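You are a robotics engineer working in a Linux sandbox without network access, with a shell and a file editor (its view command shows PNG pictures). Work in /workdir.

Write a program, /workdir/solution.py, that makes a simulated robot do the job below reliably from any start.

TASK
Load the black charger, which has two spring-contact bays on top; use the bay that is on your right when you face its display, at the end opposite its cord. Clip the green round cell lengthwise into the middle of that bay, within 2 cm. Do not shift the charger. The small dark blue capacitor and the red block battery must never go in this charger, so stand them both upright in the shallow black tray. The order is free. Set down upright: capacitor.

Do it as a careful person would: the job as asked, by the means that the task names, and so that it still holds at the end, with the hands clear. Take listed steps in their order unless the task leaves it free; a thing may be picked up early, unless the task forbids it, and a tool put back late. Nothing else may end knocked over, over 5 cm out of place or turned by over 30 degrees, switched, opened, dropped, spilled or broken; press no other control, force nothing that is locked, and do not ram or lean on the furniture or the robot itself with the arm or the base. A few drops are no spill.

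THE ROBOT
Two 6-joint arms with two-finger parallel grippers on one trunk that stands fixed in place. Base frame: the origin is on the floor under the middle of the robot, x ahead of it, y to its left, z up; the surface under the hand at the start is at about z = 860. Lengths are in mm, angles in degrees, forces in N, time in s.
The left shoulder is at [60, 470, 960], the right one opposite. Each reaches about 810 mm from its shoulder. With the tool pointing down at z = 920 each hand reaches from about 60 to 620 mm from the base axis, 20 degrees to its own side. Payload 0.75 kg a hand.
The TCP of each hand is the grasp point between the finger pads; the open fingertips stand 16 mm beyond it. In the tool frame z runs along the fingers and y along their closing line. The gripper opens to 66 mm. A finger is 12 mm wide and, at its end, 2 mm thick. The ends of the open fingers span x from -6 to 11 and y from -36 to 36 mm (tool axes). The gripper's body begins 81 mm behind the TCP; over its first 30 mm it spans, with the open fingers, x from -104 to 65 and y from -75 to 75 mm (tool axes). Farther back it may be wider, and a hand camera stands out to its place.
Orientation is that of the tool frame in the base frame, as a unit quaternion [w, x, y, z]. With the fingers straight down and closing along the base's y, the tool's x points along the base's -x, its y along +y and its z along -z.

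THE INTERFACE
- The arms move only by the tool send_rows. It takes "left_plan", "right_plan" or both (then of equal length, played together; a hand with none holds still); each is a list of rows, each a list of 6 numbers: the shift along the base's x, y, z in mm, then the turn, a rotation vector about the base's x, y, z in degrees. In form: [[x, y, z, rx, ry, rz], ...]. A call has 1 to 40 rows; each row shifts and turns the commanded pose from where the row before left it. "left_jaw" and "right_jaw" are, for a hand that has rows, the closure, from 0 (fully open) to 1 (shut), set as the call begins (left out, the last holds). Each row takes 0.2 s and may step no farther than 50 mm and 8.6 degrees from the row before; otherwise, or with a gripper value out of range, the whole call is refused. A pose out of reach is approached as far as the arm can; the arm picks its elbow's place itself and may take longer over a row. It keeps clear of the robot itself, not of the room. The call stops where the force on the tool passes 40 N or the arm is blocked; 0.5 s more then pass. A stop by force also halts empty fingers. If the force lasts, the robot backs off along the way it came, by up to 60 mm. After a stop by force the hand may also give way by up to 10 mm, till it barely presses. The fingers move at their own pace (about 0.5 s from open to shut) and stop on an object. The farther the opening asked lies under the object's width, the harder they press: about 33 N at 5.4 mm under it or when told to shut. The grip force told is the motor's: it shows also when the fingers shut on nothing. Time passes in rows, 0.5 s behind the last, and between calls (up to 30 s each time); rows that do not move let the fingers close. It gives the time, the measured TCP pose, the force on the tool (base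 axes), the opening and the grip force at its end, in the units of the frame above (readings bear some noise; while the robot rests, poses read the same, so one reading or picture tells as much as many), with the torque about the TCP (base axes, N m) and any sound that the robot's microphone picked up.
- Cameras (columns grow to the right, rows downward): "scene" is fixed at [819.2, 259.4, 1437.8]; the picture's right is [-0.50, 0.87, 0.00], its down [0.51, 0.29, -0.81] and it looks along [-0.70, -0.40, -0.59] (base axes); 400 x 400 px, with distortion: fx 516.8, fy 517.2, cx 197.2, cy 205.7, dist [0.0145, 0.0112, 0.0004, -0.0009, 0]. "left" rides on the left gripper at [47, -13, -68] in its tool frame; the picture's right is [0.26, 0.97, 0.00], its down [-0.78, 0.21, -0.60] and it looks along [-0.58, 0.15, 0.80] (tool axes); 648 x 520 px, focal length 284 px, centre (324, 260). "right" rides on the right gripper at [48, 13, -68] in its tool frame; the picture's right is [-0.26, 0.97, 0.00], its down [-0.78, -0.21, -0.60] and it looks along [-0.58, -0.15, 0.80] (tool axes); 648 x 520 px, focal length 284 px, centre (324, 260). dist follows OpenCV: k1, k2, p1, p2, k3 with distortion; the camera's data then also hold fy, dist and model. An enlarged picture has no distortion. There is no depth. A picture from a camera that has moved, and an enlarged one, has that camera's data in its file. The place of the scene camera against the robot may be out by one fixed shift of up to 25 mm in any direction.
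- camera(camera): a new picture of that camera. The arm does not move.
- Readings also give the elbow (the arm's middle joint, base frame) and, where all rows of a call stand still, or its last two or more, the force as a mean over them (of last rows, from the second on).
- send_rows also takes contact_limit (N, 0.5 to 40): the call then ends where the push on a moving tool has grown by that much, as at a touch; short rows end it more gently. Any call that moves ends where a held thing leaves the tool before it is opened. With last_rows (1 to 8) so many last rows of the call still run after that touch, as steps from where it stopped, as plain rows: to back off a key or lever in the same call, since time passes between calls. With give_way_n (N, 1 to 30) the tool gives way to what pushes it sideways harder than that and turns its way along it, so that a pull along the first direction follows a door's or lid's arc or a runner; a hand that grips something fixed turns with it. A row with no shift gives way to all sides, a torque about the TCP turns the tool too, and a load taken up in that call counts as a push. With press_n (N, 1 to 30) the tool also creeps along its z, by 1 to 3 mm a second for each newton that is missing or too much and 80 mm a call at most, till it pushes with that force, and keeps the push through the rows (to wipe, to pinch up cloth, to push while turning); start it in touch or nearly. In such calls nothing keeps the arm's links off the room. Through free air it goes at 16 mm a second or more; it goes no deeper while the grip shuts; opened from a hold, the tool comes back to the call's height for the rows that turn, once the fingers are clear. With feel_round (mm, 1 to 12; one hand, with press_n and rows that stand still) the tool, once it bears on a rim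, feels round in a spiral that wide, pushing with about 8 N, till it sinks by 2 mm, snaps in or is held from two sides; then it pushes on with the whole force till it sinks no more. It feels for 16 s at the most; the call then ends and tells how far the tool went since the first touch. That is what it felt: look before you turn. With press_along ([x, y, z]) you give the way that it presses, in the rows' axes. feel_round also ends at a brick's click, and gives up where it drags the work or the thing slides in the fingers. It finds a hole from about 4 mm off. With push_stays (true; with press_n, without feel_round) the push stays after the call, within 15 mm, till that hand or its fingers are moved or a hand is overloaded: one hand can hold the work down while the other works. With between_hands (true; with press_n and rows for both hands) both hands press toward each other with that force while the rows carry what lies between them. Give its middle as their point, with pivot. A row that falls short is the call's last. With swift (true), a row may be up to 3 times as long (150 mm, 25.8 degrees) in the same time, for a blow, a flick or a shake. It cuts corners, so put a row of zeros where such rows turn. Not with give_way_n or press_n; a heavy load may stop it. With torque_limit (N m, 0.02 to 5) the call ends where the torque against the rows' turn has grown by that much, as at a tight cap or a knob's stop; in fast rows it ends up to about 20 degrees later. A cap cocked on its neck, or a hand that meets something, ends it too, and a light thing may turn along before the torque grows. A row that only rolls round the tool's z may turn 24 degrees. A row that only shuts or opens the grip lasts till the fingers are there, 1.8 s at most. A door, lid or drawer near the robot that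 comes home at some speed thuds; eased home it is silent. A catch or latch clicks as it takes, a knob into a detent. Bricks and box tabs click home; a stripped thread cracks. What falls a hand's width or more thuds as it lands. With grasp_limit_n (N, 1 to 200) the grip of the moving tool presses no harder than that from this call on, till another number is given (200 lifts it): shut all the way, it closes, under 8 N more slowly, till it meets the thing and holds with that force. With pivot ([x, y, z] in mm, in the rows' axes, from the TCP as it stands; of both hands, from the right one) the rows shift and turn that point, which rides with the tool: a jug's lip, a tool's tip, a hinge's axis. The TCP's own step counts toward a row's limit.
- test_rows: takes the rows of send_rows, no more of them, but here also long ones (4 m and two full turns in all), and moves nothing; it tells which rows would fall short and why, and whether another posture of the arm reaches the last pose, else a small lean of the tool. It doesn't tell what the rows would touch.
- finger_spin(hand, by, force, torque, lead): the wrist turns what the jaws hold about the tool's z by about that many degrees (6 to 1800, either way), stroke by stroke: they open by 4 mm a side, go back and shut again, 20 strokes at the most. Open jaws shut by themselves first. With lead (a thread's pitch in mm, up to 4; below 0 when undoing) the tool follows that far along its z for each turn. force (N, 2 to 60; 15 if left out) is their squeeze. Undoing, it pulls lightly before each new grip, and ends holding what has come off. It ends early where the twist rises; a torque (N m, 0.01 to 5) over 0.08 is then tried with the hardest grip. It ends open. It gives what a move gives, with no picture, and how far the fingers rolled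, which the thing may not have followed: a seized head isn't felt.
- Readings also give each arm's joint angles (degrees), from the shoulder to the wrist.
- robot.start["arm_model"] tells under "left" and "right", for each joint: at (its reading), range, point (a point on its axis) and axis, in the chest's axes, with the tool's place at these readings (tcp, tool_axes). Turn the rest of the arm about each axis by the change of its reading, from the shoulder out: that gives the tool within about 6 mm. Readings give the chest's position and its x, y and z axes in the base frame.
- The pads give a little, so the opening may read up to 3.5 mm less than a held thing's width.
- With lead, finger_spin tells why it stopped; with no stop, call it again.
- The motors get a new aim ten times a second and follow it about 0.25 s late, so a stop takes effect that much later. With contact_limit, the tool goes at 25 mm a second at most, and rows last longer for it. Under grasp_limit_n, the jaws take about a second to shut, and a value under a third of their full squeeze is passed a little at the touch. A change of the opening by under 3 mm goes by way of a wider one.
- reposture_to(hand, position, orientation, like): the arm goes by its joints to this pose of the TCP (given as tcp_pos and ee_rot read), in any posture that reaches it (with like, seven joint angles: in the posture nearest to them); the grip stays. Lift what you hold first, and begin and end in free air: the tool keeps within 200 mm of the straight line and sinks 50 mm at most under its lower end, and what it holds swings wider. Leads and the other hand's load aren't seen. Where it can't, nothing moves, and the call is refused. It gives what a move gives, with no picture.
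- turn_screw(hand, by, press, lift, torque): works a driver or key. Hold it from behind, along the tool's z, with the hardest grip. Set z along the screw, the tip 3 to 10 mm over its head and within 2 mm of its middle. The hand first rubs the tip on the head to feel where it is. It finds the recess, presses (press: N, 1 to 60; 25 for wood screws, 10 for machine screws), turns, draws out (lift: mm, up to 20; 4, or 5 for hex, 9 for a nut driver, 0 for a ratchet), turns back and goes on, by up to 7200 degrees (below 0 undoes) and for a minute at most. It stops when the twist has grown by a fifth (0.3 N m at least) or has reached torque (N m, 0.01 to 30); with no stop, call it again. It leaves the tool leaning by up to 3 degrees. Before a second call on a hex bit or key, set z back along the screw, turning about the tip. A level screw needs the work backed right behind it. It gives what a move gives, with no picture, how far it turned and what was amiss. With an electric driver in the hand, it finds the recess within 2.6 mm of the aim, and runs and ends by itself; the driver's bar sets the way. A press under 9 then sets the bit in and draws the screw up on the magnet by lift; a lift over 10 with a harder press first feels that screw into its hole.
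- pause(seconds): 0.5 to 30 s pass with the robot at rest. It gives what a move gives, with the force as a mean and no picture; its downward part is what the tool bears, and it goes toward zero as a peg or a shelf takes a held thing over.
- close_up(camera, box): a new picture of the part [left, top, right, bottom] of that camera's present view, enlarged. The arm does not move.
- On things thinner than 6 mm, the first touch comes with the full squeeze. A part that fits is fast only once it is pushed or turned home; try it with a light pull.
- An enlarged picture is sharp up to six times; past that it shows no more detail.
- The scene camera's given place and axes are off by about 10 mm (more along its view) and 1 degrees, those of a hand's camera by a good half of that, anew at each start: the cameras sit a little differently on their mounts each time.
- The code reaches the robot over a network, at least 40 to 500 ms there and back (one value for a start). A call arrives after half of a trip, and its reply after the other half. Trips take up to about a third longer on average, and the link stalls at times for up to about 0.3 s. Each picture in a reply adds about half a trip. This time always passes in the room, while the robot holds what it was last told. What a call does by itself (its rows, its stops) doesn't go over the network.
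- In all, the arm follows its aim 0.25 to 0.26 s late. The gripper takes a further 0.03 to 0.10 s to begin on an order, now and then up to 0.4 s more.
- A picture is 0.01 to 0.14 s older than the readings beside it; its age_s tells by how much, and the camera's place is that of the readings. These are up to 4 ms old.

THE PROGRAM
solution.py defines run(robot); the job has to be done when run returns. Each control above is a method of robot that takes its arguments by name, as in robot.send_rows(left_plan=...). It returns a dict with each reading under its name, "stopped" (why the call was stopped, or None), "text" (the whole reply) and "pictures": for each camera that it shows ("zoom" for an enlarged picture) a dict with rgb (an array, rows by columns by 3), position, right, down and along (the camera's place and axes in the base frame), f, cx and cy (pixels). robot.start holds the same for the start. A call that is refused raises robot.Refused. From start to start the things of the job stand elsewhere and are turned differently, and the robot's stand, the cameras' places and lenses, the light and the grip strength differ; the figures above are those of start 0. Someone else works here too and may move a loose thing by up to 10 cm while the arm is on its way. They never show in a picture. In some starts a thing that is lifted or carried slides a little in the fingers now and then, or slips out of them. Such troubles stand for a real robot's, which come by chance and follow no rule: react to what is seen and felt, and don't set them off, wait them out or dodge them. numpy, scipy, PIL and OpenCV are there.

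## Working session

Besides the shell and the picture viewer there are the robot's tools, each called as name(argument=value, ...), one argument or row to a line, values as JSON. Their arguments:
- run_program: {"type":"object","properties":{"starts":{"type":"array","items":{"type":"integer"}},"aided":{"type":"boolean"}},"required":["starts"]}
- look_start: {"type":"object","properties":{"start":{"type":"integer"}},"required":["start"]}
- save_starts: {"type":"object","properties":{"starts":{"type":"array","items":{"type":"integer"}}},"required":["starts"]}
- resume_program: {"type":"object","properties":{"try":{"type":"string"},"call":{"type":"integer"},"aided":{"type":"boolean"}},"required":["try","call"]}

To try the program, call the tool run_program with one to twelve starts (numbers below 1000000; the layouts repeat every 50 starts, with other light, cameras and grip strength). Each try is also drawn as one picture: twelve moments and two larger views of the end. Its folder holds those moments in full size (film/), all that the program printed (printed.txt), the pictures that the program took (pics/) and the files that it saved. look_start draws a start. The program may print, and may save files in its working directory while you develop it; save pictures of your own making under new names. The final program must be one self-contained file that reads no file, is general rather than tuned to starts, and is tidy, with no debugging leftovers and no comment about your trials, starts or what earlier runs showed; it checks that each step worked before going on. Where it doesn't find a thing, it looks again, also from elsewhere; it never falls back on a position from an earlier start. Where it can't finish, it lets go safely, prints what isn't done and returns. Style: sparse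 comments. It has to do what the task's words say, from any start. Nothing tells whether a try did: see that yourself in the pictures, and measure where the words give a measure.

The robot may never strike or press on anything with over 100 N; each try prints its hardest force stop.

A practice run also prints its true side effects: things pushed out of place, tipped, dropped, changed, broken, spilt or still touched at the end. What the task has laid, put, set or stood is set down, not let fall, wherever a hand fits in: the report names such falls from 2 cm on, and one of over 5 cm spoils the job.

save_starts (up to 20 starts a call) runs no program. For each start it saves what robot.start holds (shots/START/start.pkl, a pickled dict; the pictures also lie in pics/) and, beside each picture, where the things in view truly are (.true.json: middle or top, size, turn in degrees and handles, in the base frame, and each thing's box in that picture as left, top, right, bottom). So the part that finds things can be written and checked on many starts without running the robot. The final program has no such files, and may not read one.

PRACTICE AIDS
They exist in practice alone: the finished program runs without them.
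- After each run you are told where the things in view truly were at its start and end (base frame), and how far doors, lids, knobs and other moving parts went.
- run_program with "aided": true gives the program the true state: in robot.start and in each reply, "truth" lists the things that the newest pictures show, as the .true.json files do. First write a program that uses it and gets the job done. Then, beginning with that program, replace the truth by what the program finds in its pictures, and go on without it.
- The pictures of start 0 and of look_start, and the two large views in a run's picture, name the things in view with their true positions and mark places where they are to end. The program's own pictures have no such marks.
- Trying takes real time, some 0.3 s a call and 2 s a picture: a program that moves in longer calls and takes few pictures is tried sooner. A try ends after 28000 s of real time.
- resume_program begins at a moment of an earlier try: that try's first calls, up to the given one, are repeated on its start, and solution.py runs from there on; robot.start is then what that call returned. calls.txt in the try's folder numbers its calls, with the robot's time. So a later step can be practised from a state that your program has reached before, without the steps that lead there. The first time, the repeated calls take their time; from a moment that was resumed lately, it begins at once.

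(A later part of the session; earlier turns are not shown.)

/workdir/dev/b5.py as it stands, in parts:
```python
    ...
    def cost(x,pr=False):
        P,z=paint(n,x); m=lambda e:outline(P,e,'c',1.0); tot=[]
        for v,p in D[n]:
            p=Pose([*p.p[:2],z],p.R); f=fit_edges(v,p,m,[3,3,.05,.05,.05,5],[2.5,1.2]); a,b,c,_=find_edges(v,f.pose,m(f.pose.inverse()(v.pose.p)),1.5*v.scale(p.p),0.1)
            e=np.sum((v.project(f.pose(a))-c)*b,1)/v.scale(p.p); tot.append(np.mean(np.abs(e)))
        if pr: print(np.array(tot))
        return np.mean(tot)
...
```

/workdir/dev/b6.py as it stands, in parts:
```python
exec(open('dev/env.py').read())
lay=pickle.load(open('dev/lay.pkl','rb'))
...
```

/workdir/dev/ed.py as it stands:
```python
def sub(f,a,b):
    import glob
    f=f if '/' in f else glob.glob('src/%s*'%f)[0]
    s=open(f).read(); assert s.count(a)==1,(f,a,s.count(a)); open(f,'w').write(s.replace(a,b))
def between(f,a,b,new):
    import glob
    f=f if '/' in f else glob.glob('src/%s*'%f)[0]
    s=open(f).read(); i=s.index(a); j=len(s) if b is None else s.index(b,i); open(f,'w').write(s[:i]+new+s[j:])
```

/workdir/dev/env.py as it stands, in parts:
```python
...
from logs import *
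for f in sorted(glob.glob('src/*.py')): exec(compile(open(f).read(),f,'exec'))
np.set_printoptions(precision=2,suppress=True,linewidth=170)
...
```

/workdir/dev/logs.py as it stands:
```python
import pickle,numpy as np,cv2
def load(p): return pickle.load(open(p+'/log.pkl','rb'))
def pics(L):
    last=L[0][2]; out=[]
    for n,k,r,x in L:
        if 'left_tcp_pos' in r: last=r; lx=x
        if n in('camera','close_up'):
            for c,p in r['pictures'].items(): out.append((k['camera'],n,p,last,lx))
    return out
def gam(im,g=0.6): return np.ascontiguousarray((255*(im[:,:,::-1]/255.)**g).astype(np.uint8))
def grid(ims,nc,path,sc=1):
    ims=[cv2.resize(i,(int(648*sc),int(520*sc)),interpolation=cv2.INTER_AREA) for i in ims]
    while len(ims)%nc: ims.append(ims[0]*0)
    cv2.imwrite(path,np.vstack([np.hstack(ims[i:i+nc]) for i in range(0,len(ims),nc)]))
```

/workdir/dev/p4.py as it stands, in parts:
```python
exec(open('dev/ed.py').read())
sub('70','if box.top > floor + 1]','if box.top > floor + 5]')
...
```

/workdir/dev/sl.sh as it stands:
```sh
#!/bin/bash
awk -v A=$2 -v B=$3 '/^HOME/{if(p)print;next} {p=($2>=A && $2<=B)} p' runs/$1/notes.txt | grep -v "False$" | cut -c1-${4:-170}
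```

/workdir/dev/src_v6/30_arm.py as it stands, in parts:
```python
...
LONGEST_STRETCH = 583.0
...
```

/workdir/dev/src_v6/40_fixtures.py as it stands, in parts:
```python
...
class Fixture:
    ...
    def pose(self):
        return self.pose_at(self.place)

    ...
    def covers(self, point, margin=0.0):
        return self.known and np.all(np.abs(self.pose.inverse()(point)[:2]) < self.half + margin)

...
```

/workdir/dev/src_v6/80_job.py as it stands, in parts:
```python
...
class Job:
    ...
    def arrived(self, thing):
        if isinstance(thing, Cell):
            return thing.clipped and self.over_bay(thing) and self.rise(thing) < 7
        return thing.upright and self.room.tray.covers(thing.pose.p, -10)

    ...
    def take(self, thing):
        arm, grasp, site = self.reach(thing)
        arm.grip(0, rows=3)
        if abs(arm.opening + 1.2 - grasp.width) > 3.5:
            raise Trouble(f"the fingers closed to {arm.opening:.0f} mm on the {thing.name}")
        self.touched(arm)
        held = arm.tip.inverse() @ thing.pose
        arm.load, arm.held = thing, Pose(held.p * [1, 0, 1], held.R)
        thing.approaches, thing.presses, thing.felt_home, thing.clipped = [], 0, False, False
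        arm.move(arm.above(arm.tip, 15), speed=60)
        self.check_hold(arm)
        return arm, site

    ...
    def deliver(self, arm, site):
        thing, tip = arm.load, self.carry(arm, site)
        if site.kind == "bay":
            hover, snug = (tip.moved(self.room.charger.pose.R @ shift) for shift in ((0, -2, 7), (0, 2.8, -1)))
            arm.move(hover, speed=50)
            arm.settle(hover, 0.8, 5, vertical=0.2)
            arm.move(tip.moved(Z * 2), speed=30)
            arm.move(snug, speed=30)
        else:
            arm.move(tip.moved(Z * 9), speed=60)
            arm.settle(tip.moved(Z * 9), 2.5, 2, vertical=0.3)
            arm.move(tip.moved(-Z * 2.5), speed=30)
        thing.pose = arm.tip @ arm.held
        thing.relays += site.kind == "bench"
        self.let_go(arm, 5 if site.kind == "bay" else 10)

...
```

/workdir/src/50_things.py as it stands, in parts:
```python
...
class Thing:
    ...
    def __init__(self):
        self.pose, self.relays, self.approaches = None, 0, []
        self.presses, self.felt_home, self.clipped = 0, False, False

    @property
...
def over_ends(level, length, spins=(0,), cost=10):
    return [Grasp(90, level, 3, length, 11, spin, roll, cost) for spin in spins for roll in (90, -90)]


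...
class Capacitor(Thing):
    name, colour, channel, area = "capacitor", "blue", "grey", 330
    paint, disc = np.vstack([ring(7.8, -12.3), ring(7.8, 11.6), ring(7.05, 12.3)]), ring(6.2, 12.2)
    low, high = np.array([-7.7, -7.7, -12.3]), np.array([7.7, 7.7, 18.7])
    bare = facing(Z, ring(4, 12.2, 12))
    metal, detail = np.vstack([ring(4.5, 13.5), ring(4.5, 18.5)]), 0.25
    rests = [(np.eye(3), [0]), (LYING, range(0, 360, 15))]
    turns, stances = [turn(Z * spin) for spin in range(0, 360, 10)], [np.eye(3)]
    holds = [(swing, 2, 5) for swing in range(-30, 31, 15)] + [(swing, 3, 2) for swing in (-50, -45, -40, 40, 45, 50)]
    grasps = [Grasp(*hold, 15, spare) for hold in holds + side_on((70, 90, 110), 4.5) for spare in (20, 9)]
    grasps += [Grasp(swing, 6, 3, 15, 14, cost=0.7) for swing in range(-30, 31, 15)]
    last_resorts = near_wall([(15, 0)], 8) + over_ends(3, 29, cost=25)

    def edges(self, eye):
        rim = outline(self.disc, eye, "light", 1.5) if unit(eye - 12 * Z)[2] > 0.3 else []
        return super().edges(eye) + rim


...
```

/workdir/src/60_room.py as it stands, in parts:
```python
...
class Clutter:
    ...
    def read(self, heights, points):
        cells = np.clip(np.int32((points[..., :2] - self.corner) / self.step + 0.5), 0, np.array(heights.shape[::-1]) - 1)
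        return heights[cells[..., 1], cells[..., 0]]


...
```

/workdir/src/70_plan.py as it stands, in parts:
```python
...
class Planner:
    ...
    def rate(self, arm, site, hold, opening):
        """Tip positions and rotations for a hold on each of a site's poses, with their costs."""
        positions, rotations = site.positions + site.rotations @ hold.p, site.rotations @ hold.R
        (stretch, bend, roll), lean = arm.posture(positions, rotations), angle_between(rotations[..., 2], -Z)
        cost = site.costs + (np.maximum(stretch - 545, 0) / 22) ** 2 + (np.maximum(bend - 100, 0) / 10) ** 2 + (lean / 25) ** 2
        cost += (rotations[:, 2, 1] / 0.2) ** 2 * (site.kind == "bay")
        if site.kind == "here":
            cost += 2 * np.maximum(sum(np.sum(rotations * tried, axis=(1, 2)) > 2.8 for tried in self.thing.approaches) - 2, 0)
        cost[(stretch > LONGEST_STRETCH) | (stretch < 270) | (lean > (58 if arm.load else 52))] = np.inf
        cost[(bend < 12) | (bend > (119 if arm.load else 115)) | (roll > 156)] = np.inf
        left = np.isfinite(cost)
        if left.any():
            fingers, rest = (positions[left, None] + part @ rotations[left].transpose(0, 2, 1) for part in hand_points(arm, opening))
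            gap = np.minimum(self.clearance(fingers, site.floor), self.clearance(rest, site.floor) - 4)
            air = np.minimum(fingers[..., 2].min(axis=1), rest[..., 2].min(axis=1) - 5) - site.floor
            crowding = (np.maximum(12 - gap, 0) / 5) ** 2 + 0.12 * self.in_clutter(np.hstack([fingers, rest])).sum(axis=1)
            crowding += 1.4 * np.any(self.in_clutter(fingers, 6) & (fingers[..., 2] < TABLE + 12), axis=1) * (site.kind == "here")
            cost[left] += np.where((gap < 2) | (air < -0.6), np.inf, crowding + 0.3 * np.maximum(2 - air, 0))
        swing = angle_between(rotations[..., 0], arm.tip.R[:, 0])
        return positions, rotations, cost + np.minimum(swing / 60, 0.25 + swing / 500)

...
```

run_program(
  starts=[201,204,200,206,216,217],
  aided=true,
)

```text
start 201: the program ran to its end; ended at 293 s after 180 calls; force stops 0; side effects: none; picture: runs/033_start201/film.png
truly, at the start (base frame, mm): rechargeable cell middle [330.0, -137.0, 867.0], turned 0.0 degrees; right charger bay top [498.0, 50.0, 896.0], turned 0.0 degrees; capacitor middle [420.0, 139.0, 875.0], turned -126.0 degrees; antistatic tray top [430.0, -200.0, 863.0], turned 0.0 degrees; block battery middle [390.0, 232.0, 884.0], turned -89.0 degrees; antistatic tray middle [430.0, -200.0, 871.0], turned 0.0 degrees; cell charger middle [480.0, 50.0, 883.0], turned 0.0 degrees; cell charger cord middle [501.0, 202.0, 878.0]; antistatic brush middle [540.0, 220.0, 868.0], turned 0.0 degrees; cleaning cloth middle [368.0, 368.0, 861.0]; supply lead plug middle [588.0, 0.0, 863.0], turned -90.0 degrees; blue audio board middle [585.0, 282.0, 865.0], turned -98.0 degrees; four-port controller board middle [626.0, -324.0, 882.0], turned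 -90.0 degrees; supply lead middle [666.0, 99.0, 863.0]
truly, at the end (base frame, mm): rechargeable cell middle [330.0, -137.0, 867.0], turned 0.0 degrees; right charger bay top [498.0, 50.0, 896.0], turned 0.0 degrees; capacitor middle [451.0, -181.0, 879.0], turned -120.0 degrees; antistatic tray top [430.0, -200.0, 863.0], turned 0.0 degrees; block battery middle [387.0, -168.0, 888.0], turned -90.0 degrees; cleaning cloth middle [368.0, 368.0, 861.0]; antistatic tray middle [430.0, -200.0, 871.0], turned 0.0 degrees; cell charger cord middle [501.0, 202.0, 878.0]; antistatic brush middle [540.0, 220.0, 868.0], turned 0.0 degrees; four-port controller board middle [626.0, -324.0, 882.0], turned -90.0 degrees; blue audio board middle [585.0, 282.0, 865.0], turned -98.0 degrees; card loader board middle [640.0, -463.0, 882.0], turned -88.0 degrees; disc hub middle [670.0, -453.0, 919.0], turned to -0.0 degrees (shut 0.0, open 360.0); cell charger middle [480.0, 50.0, 883.0], turned 0.0 degrees; left contact spring middle [463.0, 25.0, 903.0], slid to -0.0 (shut 0.0, open 3.0)
truly, parts that move: ultrasonic bath power switch turns from -12 (shut) to 12 (open) degrees: -12 at the start, -12 to -12 on the way, -12 at the end; voltage dial turns from 0 (shut) to 240 (open) degrees: 0 at the start, 0 to 0 on the way, 0 at the end; output button slides from 0 (shut) to 2 (open) mm: -0 at the start, -0 to -0 on the way, -0 at the end; left contact spring slides from 0 (shut) to 3 (open) mm: -0 at the start, -0 to -0 on the way, -0 at the end; right contact spring slides from 0 (shut) to 3 (open) mm: -0 at the start, -0 to -0 on the way, -0 at the end; fan push switch slides from 0 (shut) to 3 (open) mm: -0 at the start, -0 to -0 on the way, -0 at the end; disc hub turns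 from 0 (shut) to 360 (open) degrees: -0 at the start, -0 to -0 on the way, -0 at the end; reset lever turns from 0 (shut) to 22 (open) degrees: -0 at the start, -0 to -0 on the way, -0 at the end
TROUBLE 98 dropped on purpose
TROUBLE 157 dropped on purpose
Done: the battery in the tray
Done: the capacitor in the tray
NOT done: the cell in the charger

start 204: the program ran to its end; ended at 294 s after 220 calls; force stops 0; side effects: none; picture: runs/033_start204/film.png
truly, at the start (base frame, mm): rechargeable cell middle [345.0, -18.0, 867.0], turned 0.0 degrees; right charger bay top [498.0, 50.0, 896.0], turned 0.0 degrees; capacitor middle [424.0, 177.0, 875.0], turned -88.0 degrees; antistatic tray top [430.0, -200.0, 863.0], turned 0.0 degrees; block battery middle [383.0, 264.0, 884.0], turned 73.0 degrees; cell charger middle [480.0, 50.0, 883.0], turned 0.0 degrees; cell charger cord middle [501.0, 202.0, 878.0]; cell charger plug middle [490.0, 300.0, 881.0], turned 0.0 degrees; antistatic brush middle [540.0, 220.0, 868.0], turned 0.0 degrees; antistatic tray middle [430.0, -200.0, 871.0], turned 0.0 degrees; cleaning cloth middle [368.0, 368.0, 861.0]; supply lead plug middle [588.0, 0.0, 863.0], turned -90.0 degrees; blue audio board middle [585.0, 282.0, 865.0], turned -98.0 degrees; supply lead middle [666.0, 99.0, 863.0]; lab beaker middle [575.0, 440.0, 907.0], turned -90.0 degrees; ultrasonic bath power switch middle [667.0, 374.0, 891.0], turned to -12.0 degrees (shut -12.0, open 12.0)
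truly, at the end (base frame, mm): rechargeable cell middle [345.0, -18.0, 867.0], turned 0.0 degrees; right charger bay top [498.0, 50.0, 896.0], turned 0.0 degrees; capacitor middle [382.0, -181.0, 879.0], turned -114.0 degrees; antistatic tray top [430.0, -199.0, 863.0], turned 0.0 degrees; block battery middle [462.0, -200.0, 888.0], turned 30.0 degrees; cleaning cloth middle [368.0, 368.0, 861.0]; cell charger plug middle [490.0, 300.0, 881.0], turned 0.0 degrees; antistatic tray middle [430.0, -199.0, 871.0], turned 0.0 degrees; cell charger cord middle [501.0, 202.0, 878.0]; antistatic brush middle [540.0, 220.0, 868.0], turned 0.0 degrees; four-port controller board middle [626.0, -324.0, 882.0], turned -90.0 degrees; card loader board middle [640.0, -463.0, 882.0], turned -88.0 degrees; cell charger middle [480.0, 50.0, 883.0], turned 0.0 degrees; left contact spring middle [463.0, 25.0, 903.0], slid to -0.0 (shut 0.0, open 3.0); disc hub middle [670.0, -453.0, 919.0], turned to -0.0 degrees (shut 0.0, open 360.0)
truly, parts that move: ultrasonic bath power switch turns from -12 (shut) to 12 (open) degrees: -12 at the start, -12 to -12 on the way, -12 at the end; voltage dial turns from 0 (shut) to 240 (open) degrees: 0 at the start, 0 to 0 on the way, 0 at the end; left contact spring slides from 0 (shut) to 3 (open) mm: -0 at the start, -0 to -0 on the way, -0 at the end; right contact spring slides from 0 (shut) to 3 (open) mm: -0 at the start, -0 to -0 on the way, -0 at the end; fan push switch slides from 0 (shut) to 3 (open) mm: -0 at the start, -0 to -0 on the way, -0 at the end; reset lever turns from 0 (shut) to 22 (open) degrees: -0 at the start, -0 to -0 on the way, -0 at the end; disc hub turns from 0 (shut) to 360 (open) degrees: -0 at the start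, -0 to -0 on the way, -0 at the end; fan rotor turns from 0 (shut) to 360 (open) degrees: 0 at the start, 0 to 0 on the way, 0 at the end
TROUBLE 97 dropped on purpose
TROUBLE 200 dropped on purpose
Done: the battery in the tray
Done: the capacitor in the tray
NOT done: the cell in the charger

start 200: the program ran to its end; ended at 545 s after 297 calls; force stops 0; side effects: none; picture: runs/033_start200/film.png
truly, at the start (base frame, mm): rechargeable cell middle [368.0, -72.0, 867.0], turned 0.0 degrees; right charger bay top [448.0, 50.0, 896.0], turned 0.0 degrees; capacitor middle [279.0, 98.0, 875.0], turned 64.0 degrees; antistatic tray top [380.0, -200.0, 863.0], turned 0.0 degrees; block battery middle [362.0, 200.0, 884.0], turned 26.0 degrees; left contact spring middle [413.0, 25.0, 903.0], slid to -0.0 (shut 0.0, open 3.0); antistatic tray middle [380.0, -200.0, 871.0], turned 0.0 degrees; cell charger middle [430.0, 50.0, 883.0], turned 0.0 degrees; right contact spring middle [448.0, 25.0, 903.0], slid to -0.0 (shut 0.0, open 3.0); cell charger cord middle [451.0, 202.0, 878.0]; supply lead plug middle [538.0, 0.0, 863.0], turned -90.0 degrees; antistatic brush middle [490.0, 220.0, 868.0], turned 0.0 degrees; cell charger plug middle [440.0, 300.0, 881.0], turned 0.0 degrees; cleaning cloth middle [318.0, 368.0, 861.0]; four-port controller board middle [576.0, -324.0, 882.0], turned -90.0 degrees; blue audio board middle [535.0, 282.0, 865.0], turned -98.0 degrees
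truly, at the end (base frame, mm): rechargeable cell middle [270.0, -3.0, 867.0], turned 0.0 degrees; right charger bay top [448.0, 50.0, 896.0], turned 0.0 degrees; capacitor middle [394.0, -159.0, 879.0], turned -10.0 degrees; antistatic tray top [379.0, -200.0, 863.0], turned 0.0 degrees; block battery middle [348.0, -201.0, 888.0], turned -150.0 degrees; cleaning cloth middle [318.0, 368.0, 861.0]; cell charger plug middle [440.0, 300.0, 881.0], turned 0.0 degrees; antistatic tray middle [379.0, -200.0, 871.0], turned 0.0 degrees; lab beaker middle [525.0, 440.0, 907.0], turned -90.0 degrees; cell charger cord middle [451.0, 202.0, 878.0]; antistatic brush middle [490.0, 220.0, 868.0], turned 0.0 degrees; jug of flux cleaner middle [505.0, 550.0, 923.0], turned 0.0 degrees; blue audio board middle [535.0, 282.0, 865.0], turned -98.0 degrees; four-port controller board middle [576.0, -324.0, 882.0], turned -90.0 degrees; card loader board middle [590.0, -463.0, 882.0], turned -88.0 degrees; disc hub middle [620.0, -453.0, 919.0], turned to -0.0 degrees (shut 0.0, open 360.0)
truly, parts that move: left contact spring slides from 0 (shut) to 3 (open) mm: -0 at the start, -0 to -0 on the way, -0 at the end; right contact spring slides from 0 (shut) to 3 (open) mm: -0 at the start, -0 to -0 on the way, -0 at the end; ultrasonic bath power switch turns from -12 (shut) to 12 (open) degrees: -12 at the start, -12 to -12 on the way, -12 at the end; fan push switch slides from 0 (shut) to 3 (open) mm: -0 at the start, -0 to -0 on the way, -0 at the end; disc hub turns from 0 (shut) to 360 (open) degrees: -0 at the start, -0 to -0 on the way, -0 at the end; fan rotor turns from 0 (shut) to 360 (open) degrees: 0 at the start, 0 to 0 on the way, 0 at the end; reset lever turns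 from 0 (shut) to 22 (open) degrees: -0 at the start, -0 to -0 on the way, -0 at the end
TROUBLE 105 dropped on purpose
TROUBLE 111 no hand has a safe way to move the battery
TROUBLE 129 the left hand can't set the battery down as it holds it
TROUBLE 155 the left hand can't set the battery down as it holds it
TROUBLE 182 dropped on purpose
TROUBLE 249 dropped on purpose
Done: the battery in the tray
Done: the capacitor in the tray
NOT done: the cell in the charger

start 206: the program ran to its end; ended at 420 s after 246 calls; force stops 0; side effects: block battery was let fall 3 cm into its place; picture: runs/033_start206/film.png
truly, at the start (base frame, mm): rechargeable cell middle [295.0, -157.0, 867.0], turned 0.0 degrees; right charger bay top [448.0, 0.0, 896.0], turned 0.0 degrees; capacitor middle [411.0, 113.0, 875.0], turned 53.0 degrees; antistatic tray top [380.0, -250.0, 863.0], turned 0.0 degrees; block battery middle [259.0, 218.0, 884.0], turned 20.0 degrees; left contact spring middle [413.0, -25.0, 903.0], slid to -0.0 (shut 0.0, open 3.0); cell charger middle [430.0, 0.0, 883.0], turned 0.0 degrees; right contact spring middle [448.0, -25.0, 903.0], slid to -0.0 (shut 0.0, open 3.0); cell charger cord middle [451.0, 152.0, 878.0]; antistatic tray middle [380.0, -250.0, 871.0], turned 0.0 degrees; cell charger plug middle [440.0, 250.0, 881.0], turned 0.0 degrees; antistatic brush middle [490.0, 170.0, 868.0], turned 0.0 degrees; cleaning cloth middle [318.0, 318.0, 861.0]; supply lead plug middle [538.0, -50.0, 863.0], turned -90.0 degrees; blue audio board middle [535.0, 232.0, 865.0], turned -98.0 degrees; supply lead middle [616.0, 49.0, 863.0]
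truly, at the end (base frame, mm): rechargeable cell middle [329.0, 8.0, 867.0], turned -150.0 degrees; right charger bay top [448.0, 0.0, 896.0], turned 0.0 degrees; capacitor middle [414.0, -250.0, 879.0], turned 156.0 degrees; antistatic tray top [380.0, -250.0, 863.0], turned 0.0 degrees; block battery middle [332.0, -226.0, 888.0], turned 94.0 degrees; cleaning cloth middle [318.0, 318.0, 861.0]; antistatic tray middle [380.0, -250.0, 871.0], turned 0.0 degrees; cell charger plug middle [440.0, 250.0, 881.0], turned 0.0 degrees; lab beaker middle [525.0, 390.0, 907.0], turned -90.0 degrees; jug of flux cleaner middle [506.0, 500.0, 923.0], turned 0.0 degrees; cell charger cord middle [451.0, 152.0, 878.0]; four-port controller board middle [576.0, -374.0, 882.0], turned -90.0 degrees; antistatic brush middle [490.0, 170.0, 868.0], turned 0.0 degrees; blue audio board middle [535.0, 232.0, 865.0], turned -98.0 degrees; card loader board middle [590.0, -513.0, 882.0], turned -88.0 degrees; ultrasonic bath power switch middle [617.0, 324.0, 891.0], turned to -12.0 degrees (shut -12.0, open 12.0)
truly, parts that move: left contact spring slides from 0 (shut) to 3 (open) mm: -0 at the start, -0 to -0 on the way, -0 at the end; right contact spring slides from 0 (shut) to 3 (open) mm: -0 at the start, -0 to -0 on the way, -0 at the end; fan push switch slides from 0 (shut) to 3 (open) mm: -0 at the start, -0 to -0 on the way, -0 at the end; ultrasonic bath power switch turns from -12 (shut) to 12 (open) degrees: -12 at the start, -12 to -12 on the way, -12 at the end; disc hub turns from 0 (shut) to 360 (open) degrees: -0 at the start, -0 to -0 on the way, -0 at the end; fan rotor turns from 0 (shut) to 360 (open) degrees: 0 at the start, 0 to 0 on the way, 0 at the end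; reset lever turns from 0 (shut) to 22 (open) degrees: -0 at the start, -0 to -0 on the way, -0 at the end; bench supply power switch turns from -12 (shut) to 12 (open) degrees: -12 at the start, -12 to -12 on the way, -12 at the end
TROUBLE 98 dropped on purpose
TROUBLE 163 dropped on purpose
TROUBLE 174 no hand has a safe way to move the capacitor
Done: the battery in the tray
Done: the capacitor in the tray
NOT done: the cell in the charger

start 216: the program ran to its end; ended at 459 s after 294 calls; force stops 0; side effects: none; picture: runs/033_start216/film.png
truly, at the start (base frame, mm): rechargeable cell middle [264.0, -14.0, 867.0], turned 0.0 degrees; right charger bay top [448.0, 100.0, 896.0], turned 0.0 degrees; capacitor middle [263.0, 219.0, 875.0], turned -34.0 degrees; antistatic tray top [380.0, -150.0, 863.0], turned 0.0 degrees; block battery middle [293.0, 296.0, 884.0], turned -83.0 degrees; antistatic tray middle [380.0, -150.0, 871.0], turned 0.0 degrees; cell charger middle [430.0, 100.0, 883.0], turned 0.0 degrees; cell charger cord middle [451.0, 252.0, 878.0]; cell charger plug middle [440.0, 350.0, 881.0], turned 0.0 degrees; antistatic brush middle [490.0, 270.0, 868.0], turned 0.0 degrees; cleaning cloth middle [318.0, 418.0, 861.0]; supply lead plug middle [538.0, 50.0, 863.0], turned -90.0 degrees; blue audio board middle [535.0, 332.0, 865.0], turned -98.0 degrees; supply lead middle [616.0, 149.0, 863.0]; four-port controller board middle [576.0, -274.0, 882.0], turned -90.0 degrees; lab beaker middle [525.0, 490.0, 907.0], turned -90.0 degrees
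truly, at the end (base frame, mm): rechargeable cell middle [276.0, 1.0, 867.0], turned -45.0 degrees; right charger bay top [448.0, 100.0, 896.0], turned 0.0 degrees; capacitor middle [398.0, -117.0, 879.0], turned -32.0 degrees; antistatic tray top [380.0, -150.0, 863.0], turned 0.0 degrees; block battery middle [347.0, -148.0, 888.0], turned 180.0 degrees; cleaning cloth middle [318.0, 418.0, 861.0]; cell charger plug middle [440.0, 350.0, 881.0], turned 0.0 degrees; cell charger cord middle [451.0, 252.0, 878.0]; antistatic tray middle [380.0, -150.0, 871.0], turned 0.0 degrees; antistatic brush middle [490.0, 270.0, 868.0], turned 0.0 degrees; lab beaker middle [525.0, 490.0, 907.0], turned -90.0 degrees; four-port controller board middle [576.0, -274.0, 882.0], turned -90.0 degrees; jug of flux cleaner middle [506.0, 600.0, 923.0], turned 0.0 degrees; cell charger middle [430.0, 100.0, 883.0], turned 0.0 degrees; left contact spring middle [413.0, 75.0, 903.0], slid to -0.0 (shut 0.0, open 3.0); card loader board middle [590.0, -413.0, 882.0], turned -88.0 degrees
truly, parts that move: ultrasonic bath power switch turns from -12 (shut) to 12 (open) degrees: -12 at the start, -12 to -12 on the way, -12 at the end; bath start button slides from 0 (shut) to 2 (open) mm: -0 at the start, -0 to -0 on the way, -0 at the end; voltage dial turns from 0 (shut) to 240 (open) degrees: 0 at the start, 0 to 0 on the way, 0 at the end; left contact spring slides from 0 (shut) to 3 (open) mm: -0 at the start, -0 to -0 on the way, -0 at the end; right contact spring slides from 0 (shut) to 3 (open) mm: -0 at the start, -0 to -0 on the way, -0 at the end; disc hub turns from 0 (shut) to 360 (open) degrees: -0 at the start, -0 to -0 on the way, -0 at the end; fan push switch slides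 from 0 (shut) to 3 (open) mm: -0 at the start, -0 to -0 on the way, -0 at the end; output button slides from 0 (shut) to 2 (open) mm: -0 at the start, -0 to -0 on the way, -0 at the end
TROUBLE 80 dropped on purpose
TROUBLE 135 dropped on purpose
TROUBLE 246 dropped on purpose
Done: the battery in the tray
Done: the capacitor in the tray
NOT done: the cell in the charger

start 217: the program ran to its end; ended at 441 s after 321 calls; force stops 0; side effects: capacitor was let fall 3 cm into its place; picture: runs/033_start217/film.png
truly, at the start (base frame, mm): rechargeable cell middle [309.0, -16.0, 867.0], turned 0.0 degrees; right charger bay top [448.0, 50.0, 896.0], turned 0.0 degrees; capacitor middle [389.0, 139.0, 875.0], turned 65.0 degrees; antistatic tray top [380.0, -200.0, 863.0], turned 0.0 degrees; block battery middle [404.0, 222.0, 884.0], turned -36.0 degrees; antistatic tray middle [380.0, -200.0, 871.0], turned 0.0 degrees; left contact spring middle [413.0, 25.0, 903.0], slid to -0.0 (shut 0.0, open 3.0); cell charger cord middle [451.0, 202.0, 878.0]; cell charger middle [430.0, 50.0, 883.0], turned 0.0 degrees; cell charger plug middle [440.0, 300.0, 881.0], turned 0.0 degrees; antistatic brush middle [490.0, 220.0, 868.0], turned 0.0 degrees; cleaning cloth middle [318.0, 368.0, 861.0]; blue audio board middle [535.0, 282.0, 865.0], turned -98.0 degrees; supply lead plug middle [538.0, 0.0, 863.0], turned -90.0 degrees; four-port controller board middle [576.0, -324.0, 882.0], turned -90.0 degrees; supply lead middle [616.0, 99.0, 863.0]
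truly, at the end (base frame, mm): rechargeable cell middle [277.0, -2.0, 867.0], turned 0.0 degrees; right charger bay top [448.0, 50.0, 896.0], turned 0.0 degrees; capacitor middle [326.0, -165.0, 879.0], turned 104.0 degrees; antistatic tray top [378.0, -204.0, 863.0], turned 1.0 degrees; block battery middle [414.0, -204.0, 888.0], turned 75.0 degrees; cleaning cloth middle [318.0, 368.0, 861.0]; antistatic tray middle [378.0, -204.0, 871.0], turned 1.0 degrees; cell charger cord middle [451.0, 202.0, 878.0]; antistatic brush middle [490.0, 220.0, 868.0], turned 0.0 degrees; four-port controller board middle [576.0, -324.0, 882.0], turned -90.0 degrees; card loader board middle [590.0, -463.0, 882.0], turned -88.0 degrees; disc hub middle [620.0, -453.0, 919.0], turned to -0.0 degrees (shut 0.0, open 360.0); cell charger middle [430.0, 50.0, 883.0], turned 0.0 degrees; fan push switch middle [630.0, -291.0, 903.0], slid to -0.0 (shut 0.0, open 3.0); silicone soldering mat middle [614.0, -397.0, 864.0], turned -89.0 degrees; perforated steel shield middle [623.0, -440.0, 871.0], turned -90.0 degrees
truly, parts that move: left contact spring slides from 0 (shut) to 3 (open) mm: -0 at the start, -0 to -0 on the way, -0 at the end; ultrasonic bath power switch turns from -12 (shut) to 12 (open) degrees: -12 at the start, -12 to -12 on the way, -12 at the end; fan push switch slides from 0 (shut) to 3 (open) mm: -0 at the start, -0 to -0 on the way, -0 at the end; right contact spring slides from 0 (shut) to 3 (open) mm: -0 at the start, -0 to -0 on the way, -0 at the end; disc hub turns from 0 (shut) to 360 (open) degrees: -0 at the start, -0 to -0 on the way, -0 at the end; output button slides from 0 (shut) to 2 (open) mm: -0 at the start, -0 to -0 on the way, -0 at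 the end; bath start button slides from 0 (shut) to 2 (open) mm: -0 at the start, -0 to -0 on the way, -0 at the end; reset lever turns from 0 (shut) to 22 (open) degrees: -0 at the start, -0 to -0 on the way, -0 at the end
TROUBLE 102 dropped on purpose
TROUBLE 112 no hand has a safe way to move the battery
TROUBLE 165 dropped on purpose
TROUBLE 278 dropped on purpose
Done: the battery in the tray
Done: the capacitor in the tray
NOT done: the cell in the charger
```

```bash
cd /workdir && for f in runs/033_start*/notes.txt; do echo "== $f"; grep "^DROP\|^FELL\|^PLAN\|TROUBLE\|^hold" $f | grep -v "share [01]\.[0-9][0-9] \[" | cut -c1-170; done; dev/sl.sh 033_start200 111 165 | grep -v "^settle\|^learn"
```

```text
== runs/033_start200/notes.txt
PLAN 64 battery left open 46 [368.2 201.9 881.5] y-63 p0 r0 bench cost 4.4
PLAN 86 battery right open 37.5 [288.   -0.8 883.6] y0 p0 r-1 tray cost 0.0
DROP 103 battery [ 341.1 -142.5  935.9] y0 p0 r0 [-49.8  56.2  40.2]
PRINT TROUBLE 105 dropped on purpose
FELL battery [-47.  81.  -2.] {'centre': [333.0, -120.0, 869.0], 'yaw': 0.0, 'tilt': 90, 'foot_top_z': [860.0, 877.0]}
PRINT TROUBLE 111 no hand has a safe way to move the battery
PLAN 114 battery left open 46 [ 343.6 -117.9  868.5] y-88 p-40 r-1 tray cost 15.3
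hold 129 share 0.32 0.57 0.86 [ 5.4 -0.4  8.4] z [ 43.9  -0.4 -36.8] err [ 9.3  1.9 -1. ] w 25.7
PRINT TROUBLE 129 the left hand can't set the battery down as it holds it
PLAN 140 battery left open 46 [287.1   1.1 868.3] y-59 p-38 r0 tray cost 13.5
PRINT TROUBLE 155 the left hand can't set the battery down as it holds it
PLAN 167 battery left open 46 [322.2  11.9 868. ] y149 p38 r0 tray cost 9.6
DROP 180 battery [ 351.5 -160.6  940.4] y-91 p-39 r19 [-39.6  40.5  57.3]
PRINT TROUBLE 182 dropped on purpose
FELL battery [-11.   1.   2.] {'centre': [368.0, -199.0, 873.0], 'yaw': -170.0, 'tilt': 90, 'foot_top_z': [864.0, 881.0]}
PLAN 194 battery right open 46 [ 378.6 -197.2  873.1] y99 p-45 r0 tray cost 7.5
PLAN 230 capacitor right open 35 [286.2 101.1 869.7] y68 p-14 r0 tray cost 3.7
DROP 247 capacitor [ 409.8 -143.3  909. ] y-3 p-12 r0 [20.4 52.5 30. ]
PRINT TROUBLE 249 dropped on purpose
FELL capacitor [15. 41.  8.] {'centre': [394.0, -159.0, 879.0], 'yaw': -10.0, 'tilt': 0, 'foot_top_z': [864.0, 895.0]}
PLAN 275 cell right open 61 [380.  -68.9 862.9] y0 p0 r0 bench cost 17.5
== runs/033_start201/notes.txt
PLAN 58 battery left open 46 [394.7 228.  883. ] y0 p0 r0 bench cost 4.6
PLAN 80 battery right open 46 [319.1  -0.5 881.4] y0 p-1 r0 tray cost 0.1
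DROP 96 battery [ 388.7 -170.8  931. ] y0 p0 r0 [-43.2  33.5  48.4]
PRINT TROUBLE 98 dropped on purpose
FELL battery [-43.  32.  17.] {'centre': [387.0, -168.0, 888.0], 'yaw': -90.0, 'tilt': 0, 'foot_top_z': [864.0, 912.0]}
PLAN 115 capacitor left open 35 [425.1 134.5 869.3] y-20 p0 r0 bench cost 4.7
PLAN 139 capacitor right open 35 [320.4  -1.5 868.8] y1 p0 r0 tray cost 0.1
DROP 155 capacitor [ 444.2 -172.4  907.3] y0 p0 r0 [11.7 32.9 29. ]
PRINT TROUBLE 157 dropped on purpose
FELL capacitor [21. 19.  8.] {'centre': [451.0, -181.0, 879.0], 'yaw': -120.0, 'tilt': 0, 'foot_top_z': [864.0, 895.0]}
== runs/033_start204/notes.txt
PLAN 56 battery left open 37.5 [387.3 262.8 882.3] y73 p-14 r0 bench cost 9.8
PLAN 78 battery right open 46 [397.8   1.3 880.8] y30 p-15 r0 tray cost 1.3
DROP 95 battery [ 399.7 -162.3  927.4] y30 p-15 r0 [-32.8  38.8  41. ]
PRINT TROUBLE 97 dropped on purpose
FELL battery [-32.   8.   2.] {'centre': [398.0, -191.0, 873.0], 'yaw': 22.0, 'tilt': 90, 'foot_top_z': [864.0, 881.0]}
PLAN 108 battery right open 46 [ 398.6 -193.6  872.3] y111 p-44 r0 tray cost 7.4
PLAN 155 capacitor left open 35 [427.8 174.  867.9] y1 p-15 r0 bench cost 10.2
hold 169 share 0.82 0.29 -0.09 -0.13 [ 1.   0.  -4.9] z [-13.8   0.2 -55.6] err [ 3.3 -2.7 -4. ] w 14.4
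PLAN 180 capacitor right open 35 [397.    1.  867.1] y19 p-15 r0 tray cost 2.1
hold 197 share 0.84 0.82 -0.09 -0.13 [ 2.1 -0.1 -3.4] z [-14.4   0.2 -55.5] err [ 1.4 -2.5 -3.4] w 14.7
DROP 198 capacitor [ 386.5 -180.5  910.6] y19 p-14 r0 [-45.3  20.1  31.4]
PRINT TROUBLE 200 dropped on purpose
FELL capacitor [-48.  18.   8.] {'centre': [382.0, -181.0, 879.0], 'yaw': -114.0, 'tilt': 0, 'foot_top_z': [864.0, 895.0]}
== runs/033_start206/notes.txt
PLAN 59 battery left open 37.5 [269.7 218.8 882.8] y18 p0 r0 bench cost 5.1
PLAN 80 battery right open 46 [325.1  -2.  880.9] y0 p0 r0 tray cost 0.4
DROP 96 battery [ 357.9 -208.2  921.4] y0 p0 r0 [-36.2  38.5  39.4]
PRINT TROUBLE 98 dropped on purpose
FELL battery [-46.  24.  17.] {'centre': [334.0, -226.0, 888.0], 'yaw': 97.0, 'tilt': 0, 'foot_top_z': [864.0, 912.0]}
PLAN 118 capacitor left open 35 [422.9 116.1 869. ] y-18 p0 r0 bench cost 5.2
PLAN 144 capacitor right open 35 [324.9  -1.3 868. ] y-3 p0 r0 tray cost 0.2
DROP 161 capacitor [ 406.5 -193.3  909.7] y-10 p0 r0 [11.2 52.9 30. ]
PRINT TROUBLE 163 dropped on purpose
FELL capacitor [ 9. 24.  1.] {'centre': [389.0, -226.0, 872.0], 'yaw': -2.0, 'tilt': 90, 'foot_top_z': [861.0, 883.0]}
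PRINT TROUBLE 174 no hand has a safe way to move the capacitor
PLAN 179 capacitor right open 35 [ 403.4 -221.8  871.3] y87 p-44 r0 tray cost 8.3
PLAN 225 cell right open 61 [ 309.1 -155.5  862.5] y179 p20 r0 bench cost 22.3
== runs/033_start216/notes.txt
PLAN 59 battery left open 46 [296.1 296.  887.1] y-173 p-38 r0 tray cost 6.0
PLAN 64 battery left open 37.5 [298.2 300.1 882.5] y95 p-39 r0 tray cost 6.1
DROP 78 battery [ 348.  -108.4  919.2] y-42 p-31 r-6 [-37.9  39.7  34.8]
PRINT TROUBLE 80 dropped on purpose
FELL battery [-24. -10.   6.] {'centre': [356.0, -160.0, 877.0], 'yaw': -137.0, 'tilt': 90, 'foot_top_z': [864.0, 890.0]}
PLAN 92 battery right open 58 [ 361.5 -157.7  877. ] y41 p15 r0 bench cost 25.2
PLAN 116 battery right open 37.5 [346.7   1.1 871. ] y-168 p40 r0 tray cost 7.7
DROP 133 battery [352.3 -86.8 928.4] y144 p-14 r-33 [-29.9  59.   45.4]
PRINT TROUBLE 135 dropped on purpose
FELL battery [-34.  96.  -2.] {'centre': [346.0, -54.0, 869.0], 'yaw': -19.0, 'tilt': 90, 'foot_top_z': [860.0, 877.0]}
PLAN 142 battery right open 46 [355.3 -48.5 867.8] y72 p1 r0 bench cost 16.7
hold 157 share 0.81 0.77 0.71 0.30 [-0.6  0.  -6.5] z [57.2  1.3 -3.4] err [ 7.5  3.8 -2.2] w 25.3
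hold 163 share 0.81 0.74 0.70 0.59 [-0.7 -0.1 -3.1] z [57.1  1.2 -4.5] err [ 8.2  1.2 -0.1] w 25.3
PLAN 170 battery right open 46 [340.8  -0.5 864.6] y12 p-45 r0 tray cost 7.6
PLAN 207 capacitor left open 35 [268.  219.2 868.8] y1 p0 r0 bench cost 6.9
PLAN 229 capacitor right open 35 [344.6  -1.4 868.3] y4 p0 r0 tray cost 1.6
DROP 244 capacitor [ 403.4 -115.2  909. ] y0 p0 r0 [18.6 32.4 28.9]
PRINT TROUBLE 246 dropped on purpose
FELL capacitor [18. 33.  8.] {'centre': [398.0, -117.0, 879.0], 'yaw': -32.0, 'tilt': 0, 'foot_top_z': [864.0, 895.0]}
PLAN 271 cell right open 61 [268.6 -13.5 862.5] y0 p0 r0 bench cost 17.0
== runs/033_start217/notes.txt
PLAN 58 battery left open 46 [405.6 223.6 885.4] y54 p-1 r0 bench cost 6.6
PLAN 83 battery right open 46 [258.7 -12.  883.4] y0 p-1 r0 tray cost 0.0
DROP 100 battery [ 357.5 -160.9  923.7] y0 p0 r1 [-27.7  36.5  38.2]
PRINT TROUBLE 102 dropped on purpose
FELL battery [-37.  26.   2.] {'centre': [342.0, -173.0, 873.0], 'yaw': -98.0, 'tilt': 90, 'foot_top_z': [864.0, 881.0]}
PRINT TROUBLE 112 no hand has a safe way to move the battery
PLAN 117 battery right open 33 [ 367.5 -173.6  873.3] y-6 p0 r0 bench cost 32.3
hold 132 share 0.80 0.76 0.72 0.29 [17.7 -0.   0.1] z [57.3 -0.4 -2.1] err [ 7.   2.5 -0.7] w 25.7
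PLAN 143 battery right open 46 [256.4 -14.4 866.4] y142 p-45 r0 tray cost 7.7
DROP 163 battery [ 363.9 -133.9  927.4] y147 p12 r-3 [-22.5  63.8  43.4]
PRINT TROUBLE 165 dropped on purpose
FELL battery [-9. 79. -2.] {'centre': [369.0, -124.0, 869.0], 'yaw': 43.0, 'tilt': 90, 'foot_top_z': [860.0, 877.0]}
PLAN 172 battery right open 35 [ 373.9 -120.8  866.8] y134 p19 r1 bench cost 26.1
PLAN 199 battery right open 46 [256.3 -60.8 868.1] y163 p-45 r1 tray cost 7.2
PLAN 235 capacitor left open 35 [392.4 142.2 869.3] y-50 p0 r0 bench cost 5.7
PLAN 261 capacitor right open 35 [255.8 -12.1 868.7] y1 p0 r0 tray cost 0.6
DROP 276 capacitor [ 324.8 -147.5  908.1] y0 p0 r0 [-59.1  51.4  29.2]
PRINT TROUBLE 278 dropped on purpose
FELL capacitor [-52.  39.   8.] {'centre': [326.0, -165.0, 879.0], 'yaw': 104.0, 'tilt': 0, 'foot_top_z': [864.0, 895.0]}
PLAN 298 cell right open 61 [314.1 -14.4 858.6] y0 p0 r0 bench cost 17.5
spot 111 right battery True [ 343.6 -119.9  870.5] z [-0.  1.  0.] err [10.6  0.1  1.5]
spot 114 right battery True [ 343.7 -119.9  870.8] z [-0.  1. -0.] err [10.7  0.1  1.8]
PLAN 114 battery left open 46 [ 343.6 -117.9  868.5] y-88 p-40 r-1 tray cost 15.3
spot 118 left battery True [ 343.8 -118.   870.7] z [0. 1. 0.] err [10.8  2.   1.7]
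spot 119 left cell True [378.7 -70.5 867.3] z [-0.  1. -0.] err [10.7  1.5  0.3]
spot 122 left battery True [ 343.1 -117.7  869.7] z [-0.  1.  0.] err [10.1  2.3  0.7]
grip 124 25.6 26.4 [ 344.5 -116.7  867.7] y-90 p-39 r0
hold 129 share 0.32 0.57 0.86 [ 5.4 -0.4  8.4] z [ 43.9  -0.4 -36.8] err [ 9.3  1.9 -1. ] w 25.7
route 130 [ 342.9 -117.   917.3] y-90 p-39 r0 > [287.7   1.3 916.9] y-59 p-39 r0 [ 0.  0. -0.]
hold 133 share 1.00 [ 5.1 -0.1  9.3] z [ 44.   -0.7 -36.7] err [8.2 0.3 0.8] w 25.2
grip 136 35.2 0.0 [287.5   1.3 879.6] y-60 p-40 r0
spot 140 left battery True [288.2  -0.8 870.6] z [-0.5  0.9  0. ] err [7.2 0.2 1.6]
PLAN 140 battery left open 46 [287.1   1.1 868.3] y-59 p-38 r0 tray cost 13.5
spot 143 left battery True [288.3  -0.3 868.8] z [-0.5  0.9  0. ] err [ 7.3  0.7 -0.2]
spot 144 left capacitor True [285.4  99.6 870.2] z [-0.  0.  1.] err [ 6.4  1.6 -4.8]
spot 145 left cell True [375.4 -68.3 864.4] z [-0.  1.  0.] err [ 7.4  3.7 -2.6]
spot 148 left battery True [286.8  -0.5 868.7] z [-0.5  0.9  0. ] err [ 5.8  0.5 -0.3]
grip 152 25.8 26.0 [285.9   0.4 866.8] y-58 p-39 r0
hold 155 share 1.00 [-3.6 -0.2 -0.9] z [ 43.9  -0.5 -36.8] err [6.6 0.7 0.2] w 25.8
route 156 [285.1   1.2 904.5] y-59 p-38 r0 > [322.2  13.2 904. ] y-29 p-39 r-1 [ 0. -0.  0.]
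hold 159 share 1.00 [-3.3 -0.2 -1.4] z [ 43.7  -0.1 -37.1] err [ 6.8  1.4 -0.4] w 25.8
spot 160 left cell True [373.8 -69.  866.7] z [-0.  1.  0.] err [ 5.8  3.  -0.3]
grip 163 35.4 0.1 [323.3  12.2 866.5] y-29 p-40 r0
```

```bash
cd /workdir && cat > /tmp/p.py <<'EOF'
exec(open('dev/ed.py').read())
sub('50','over_ends(3, 29, cost=25)','over_ends(3, 28, cost=25)')
sub('50','''        self.presses, self.felt_home, self.clipped = 0, False, False
''','''        self.presses, self.felt_home, self.clipped, self.set_down = 0, False, False, False
''')
sub('80','''        return thing.upright and self.room.tray.covers(thing.pose.p, -10)''','''        return thing.set_down and thing.upright and self.room.tray.covers(thing.pose.p, -10)''')
sub('80','''        thing.approaches, thing.presses, thing.felt_home, thing.clipped = [], 0, False, False
''','''        thing.approaches, thing.presses = [], 0
        thing.felt_home = thing.clipped = thing.set_down = False
''')
sub('80','''        thing.pose = arm.tip @ arm.held
''','''        thing.pose, thing.set_down = arm.tip @ arm.held, True
''')
sub('70','''        cost[(stretch > LONGEST_STRETCH) | (stretch < 270) | (lean > (58 if arm.load else 52))] = np.inf
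        cost[(bend < 12) | (bend > (119 if arm.load else 115)) | (roll > 156)] = np.inf
''','''        reserve = 0 if arm.load else 1
        cost[(stretch > LONGEST_STRETCH - 6 * reserve * (site.kind == "tray")) | (stretch < 270) | (lean > 58 - 6 * reserve)] = np.inf
        cost[(bend < 12) | (bend > 119 - 4 * reserve) | (roll > 156)] = np.inf
''')
EOF
python3 /tmp/p.py; (timeout 570 python3 dev/b6.py $(seq 0 19) > /tmp/n1.txt 2>&1 & timeout 570 python3 dev/b6.py $(seq 20 39) > /tmp/n2.txt 2>&1; wait); cat /tmp/n1.txt /tmp/n2.txt > /tmp/new.txt; grep -c . /tmp/new.txt; grep "no hand\|Error" /tmp/new.txt; awk '{print $4}' /tmp/new.txt | sort | uniq -c;  awk '{print $NF}' /tmp/new.txt | tr -d s | sort -n | tail -3
```

```text
185
      5 o22
     37 o30
     63 o35
     38 o37
     42 o46
13.7
15.1
15.2
```

```bash
cd /workdir && sed 's#src/\*.py#dev/src_v6/*.py#' dev/env.py > /tmp/env6.py && sed 's#dev/env.py#/tmp/env6.py#' dev/b6.py > /tmp/b6old.py && (timeout 570 python3 /tmp/b6old.py $(seq 0 19) > /tmp/o1.txt 2>&1 & timeout 570 python3 /tmp/b6old.py $(seq 20 39) > /tmp/o2.txt 2>&1; wait); cat /tmp/o1.txt /tmp/o2.txt > /tmp/old.txt; diff <(sed 's/ [0-9.]*s$//' /tmp/old.txt) <(sed 's/ [0-9.]*s$//' /tmp/new.txt); awk '{print $NF}' /tmp/old.txt | tr -d s | sort -n | tail -3
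```

```text
13.2
13.2
13.5
```

```bash
cd /workdir && awk 'length>128 {print FILENAME":"FNR": "length": "$0}' src/*.py | cut -c1-200; cat src/*.py | wc -l; cat src/*.py | grep -c '"""'; cat src/*.py | grep -c '#'; python3 -m pyflakes --version 2>/dev/null
```

```text
src/40_fixtures.py:34: 130:                     samples += along(middle - way * corner, middle + way * corner, "grey", self.top * Z - 8 * Z, 4.0, self.radius)
src/40_fixtures.py:111: 131:                 samples += along((left, y + side, -0.1), (right, y + side, -0.1), "faint", np.array([left, y + 20 * side, 0]), 4.0)
src/40_fixtures.py:149: 130:                     body, grown = (view.fill(np.zeros_like(view.hidden), pose(self.body), m * view.scale(middle)) for m in (0, 8))
src/50_things.py:87: 133:         slopes = [(turn(Y * tilt) @ rest, yaws) for rest, yaws in self.rests if abs(rest[2, 2]) < 0.5 for tilt in (-50, -28, 28, 50)]
src/50_things.py:95: 134:             if fit.share > 0.6 + 0.15 * leans and fit.count > 12 and overlap(pose) > 0.5 and view.sees(pose(self.paint)).mean() > 0.6:
src/50_things.py:96: 134:                 expected = sum(np.linalg.norm(pose.p - p.p) < 8 and pose.R[:, 2] @ p.R[:, 2] > 0.9 for p in [*likely, self.pose] if p)
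src/50_things.py:148: 130:     grasps += [Grasp(swing, level, depth, 14, 12, cost=5) for swing, _, depth in side_on((70, 90, 110), 3) for level in (-14, 14)]
src/50_things.py:184: 137:     rests = [(rest, range(0, 180, 15)) for rest in (np.eye(3), DOWN)] + [(LYING @ turn(Z * spin), range(0, 360, 15)) for spin in (0, 90)]
src/60_room.py:237: 144:         return any(fixture.covers(point, 28) and not fixture.covers(point, -margin) for fixture, margin in ((self.tray, 26), (self.charger, 0)))
src/60_room.py:261: 131:                 pose = thing.match(close, blob, floors, slack, likely, self.by_wall(close.on_level(blob.mean(axis=0), TABLE + 22)))
src/70_plan.py:9: 133:     knuckles = [(x, side * (opening / 2 + y), z) for side in (1, -1) for y in (30, 62) for x, z in ((-20, -55), (2, -48), (20, -62))]
src/70_plan.py:50: 134:         cost[(stretch > LONGEST_STRETCH - 6 * reserve * (site.kind == "tray")) | (stretch < 270) | (lean > 58 - 6 * reserve)] = np.inf
src/70_plan.py:54: 133:             fingers, rest = (positions[left, None] + part @ rotations[left].transpose(0, 2, 1) for part in hand_points(arm, opening))
src/70_plan.py:58: 130:             crowding += 1.4 * np.any(self.in_clutter(fingers, 6) & (fingers[..., 2] < TABLE + 12), axis=1) * (site.kind == "here")
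src/70_plan.py:156: 129:             ends = [arm.above(pose, max(TABLE + height - pose(load)[:, 2].min(), 12 * (pose is goal))) for pose in (start, goal)]
src/70_plan.py:161: 139:             cost += 50 * (arm.posture(track[12], turn_between(start.R[:, 2], start.R[:, 2] + goal.R[:, 2]) @ start.R)[0] > LONGEST_STRETCH)
src/80_job.py:40: 137:         if arm and np.linalg.norm(arm.tip.p - thing.pose.p) < 140 and room.sight(arm, fixture, fixture.pose.p) and room.spot(arm, thing):
src/80_job.py:60: 133:         if tip is not None and np.linalg.norm(thing.pose.p - before.p) < within and angle_between(tip.R[:, 1], arm.tip.R[:, 1]) < 25:
1572
88
9
```

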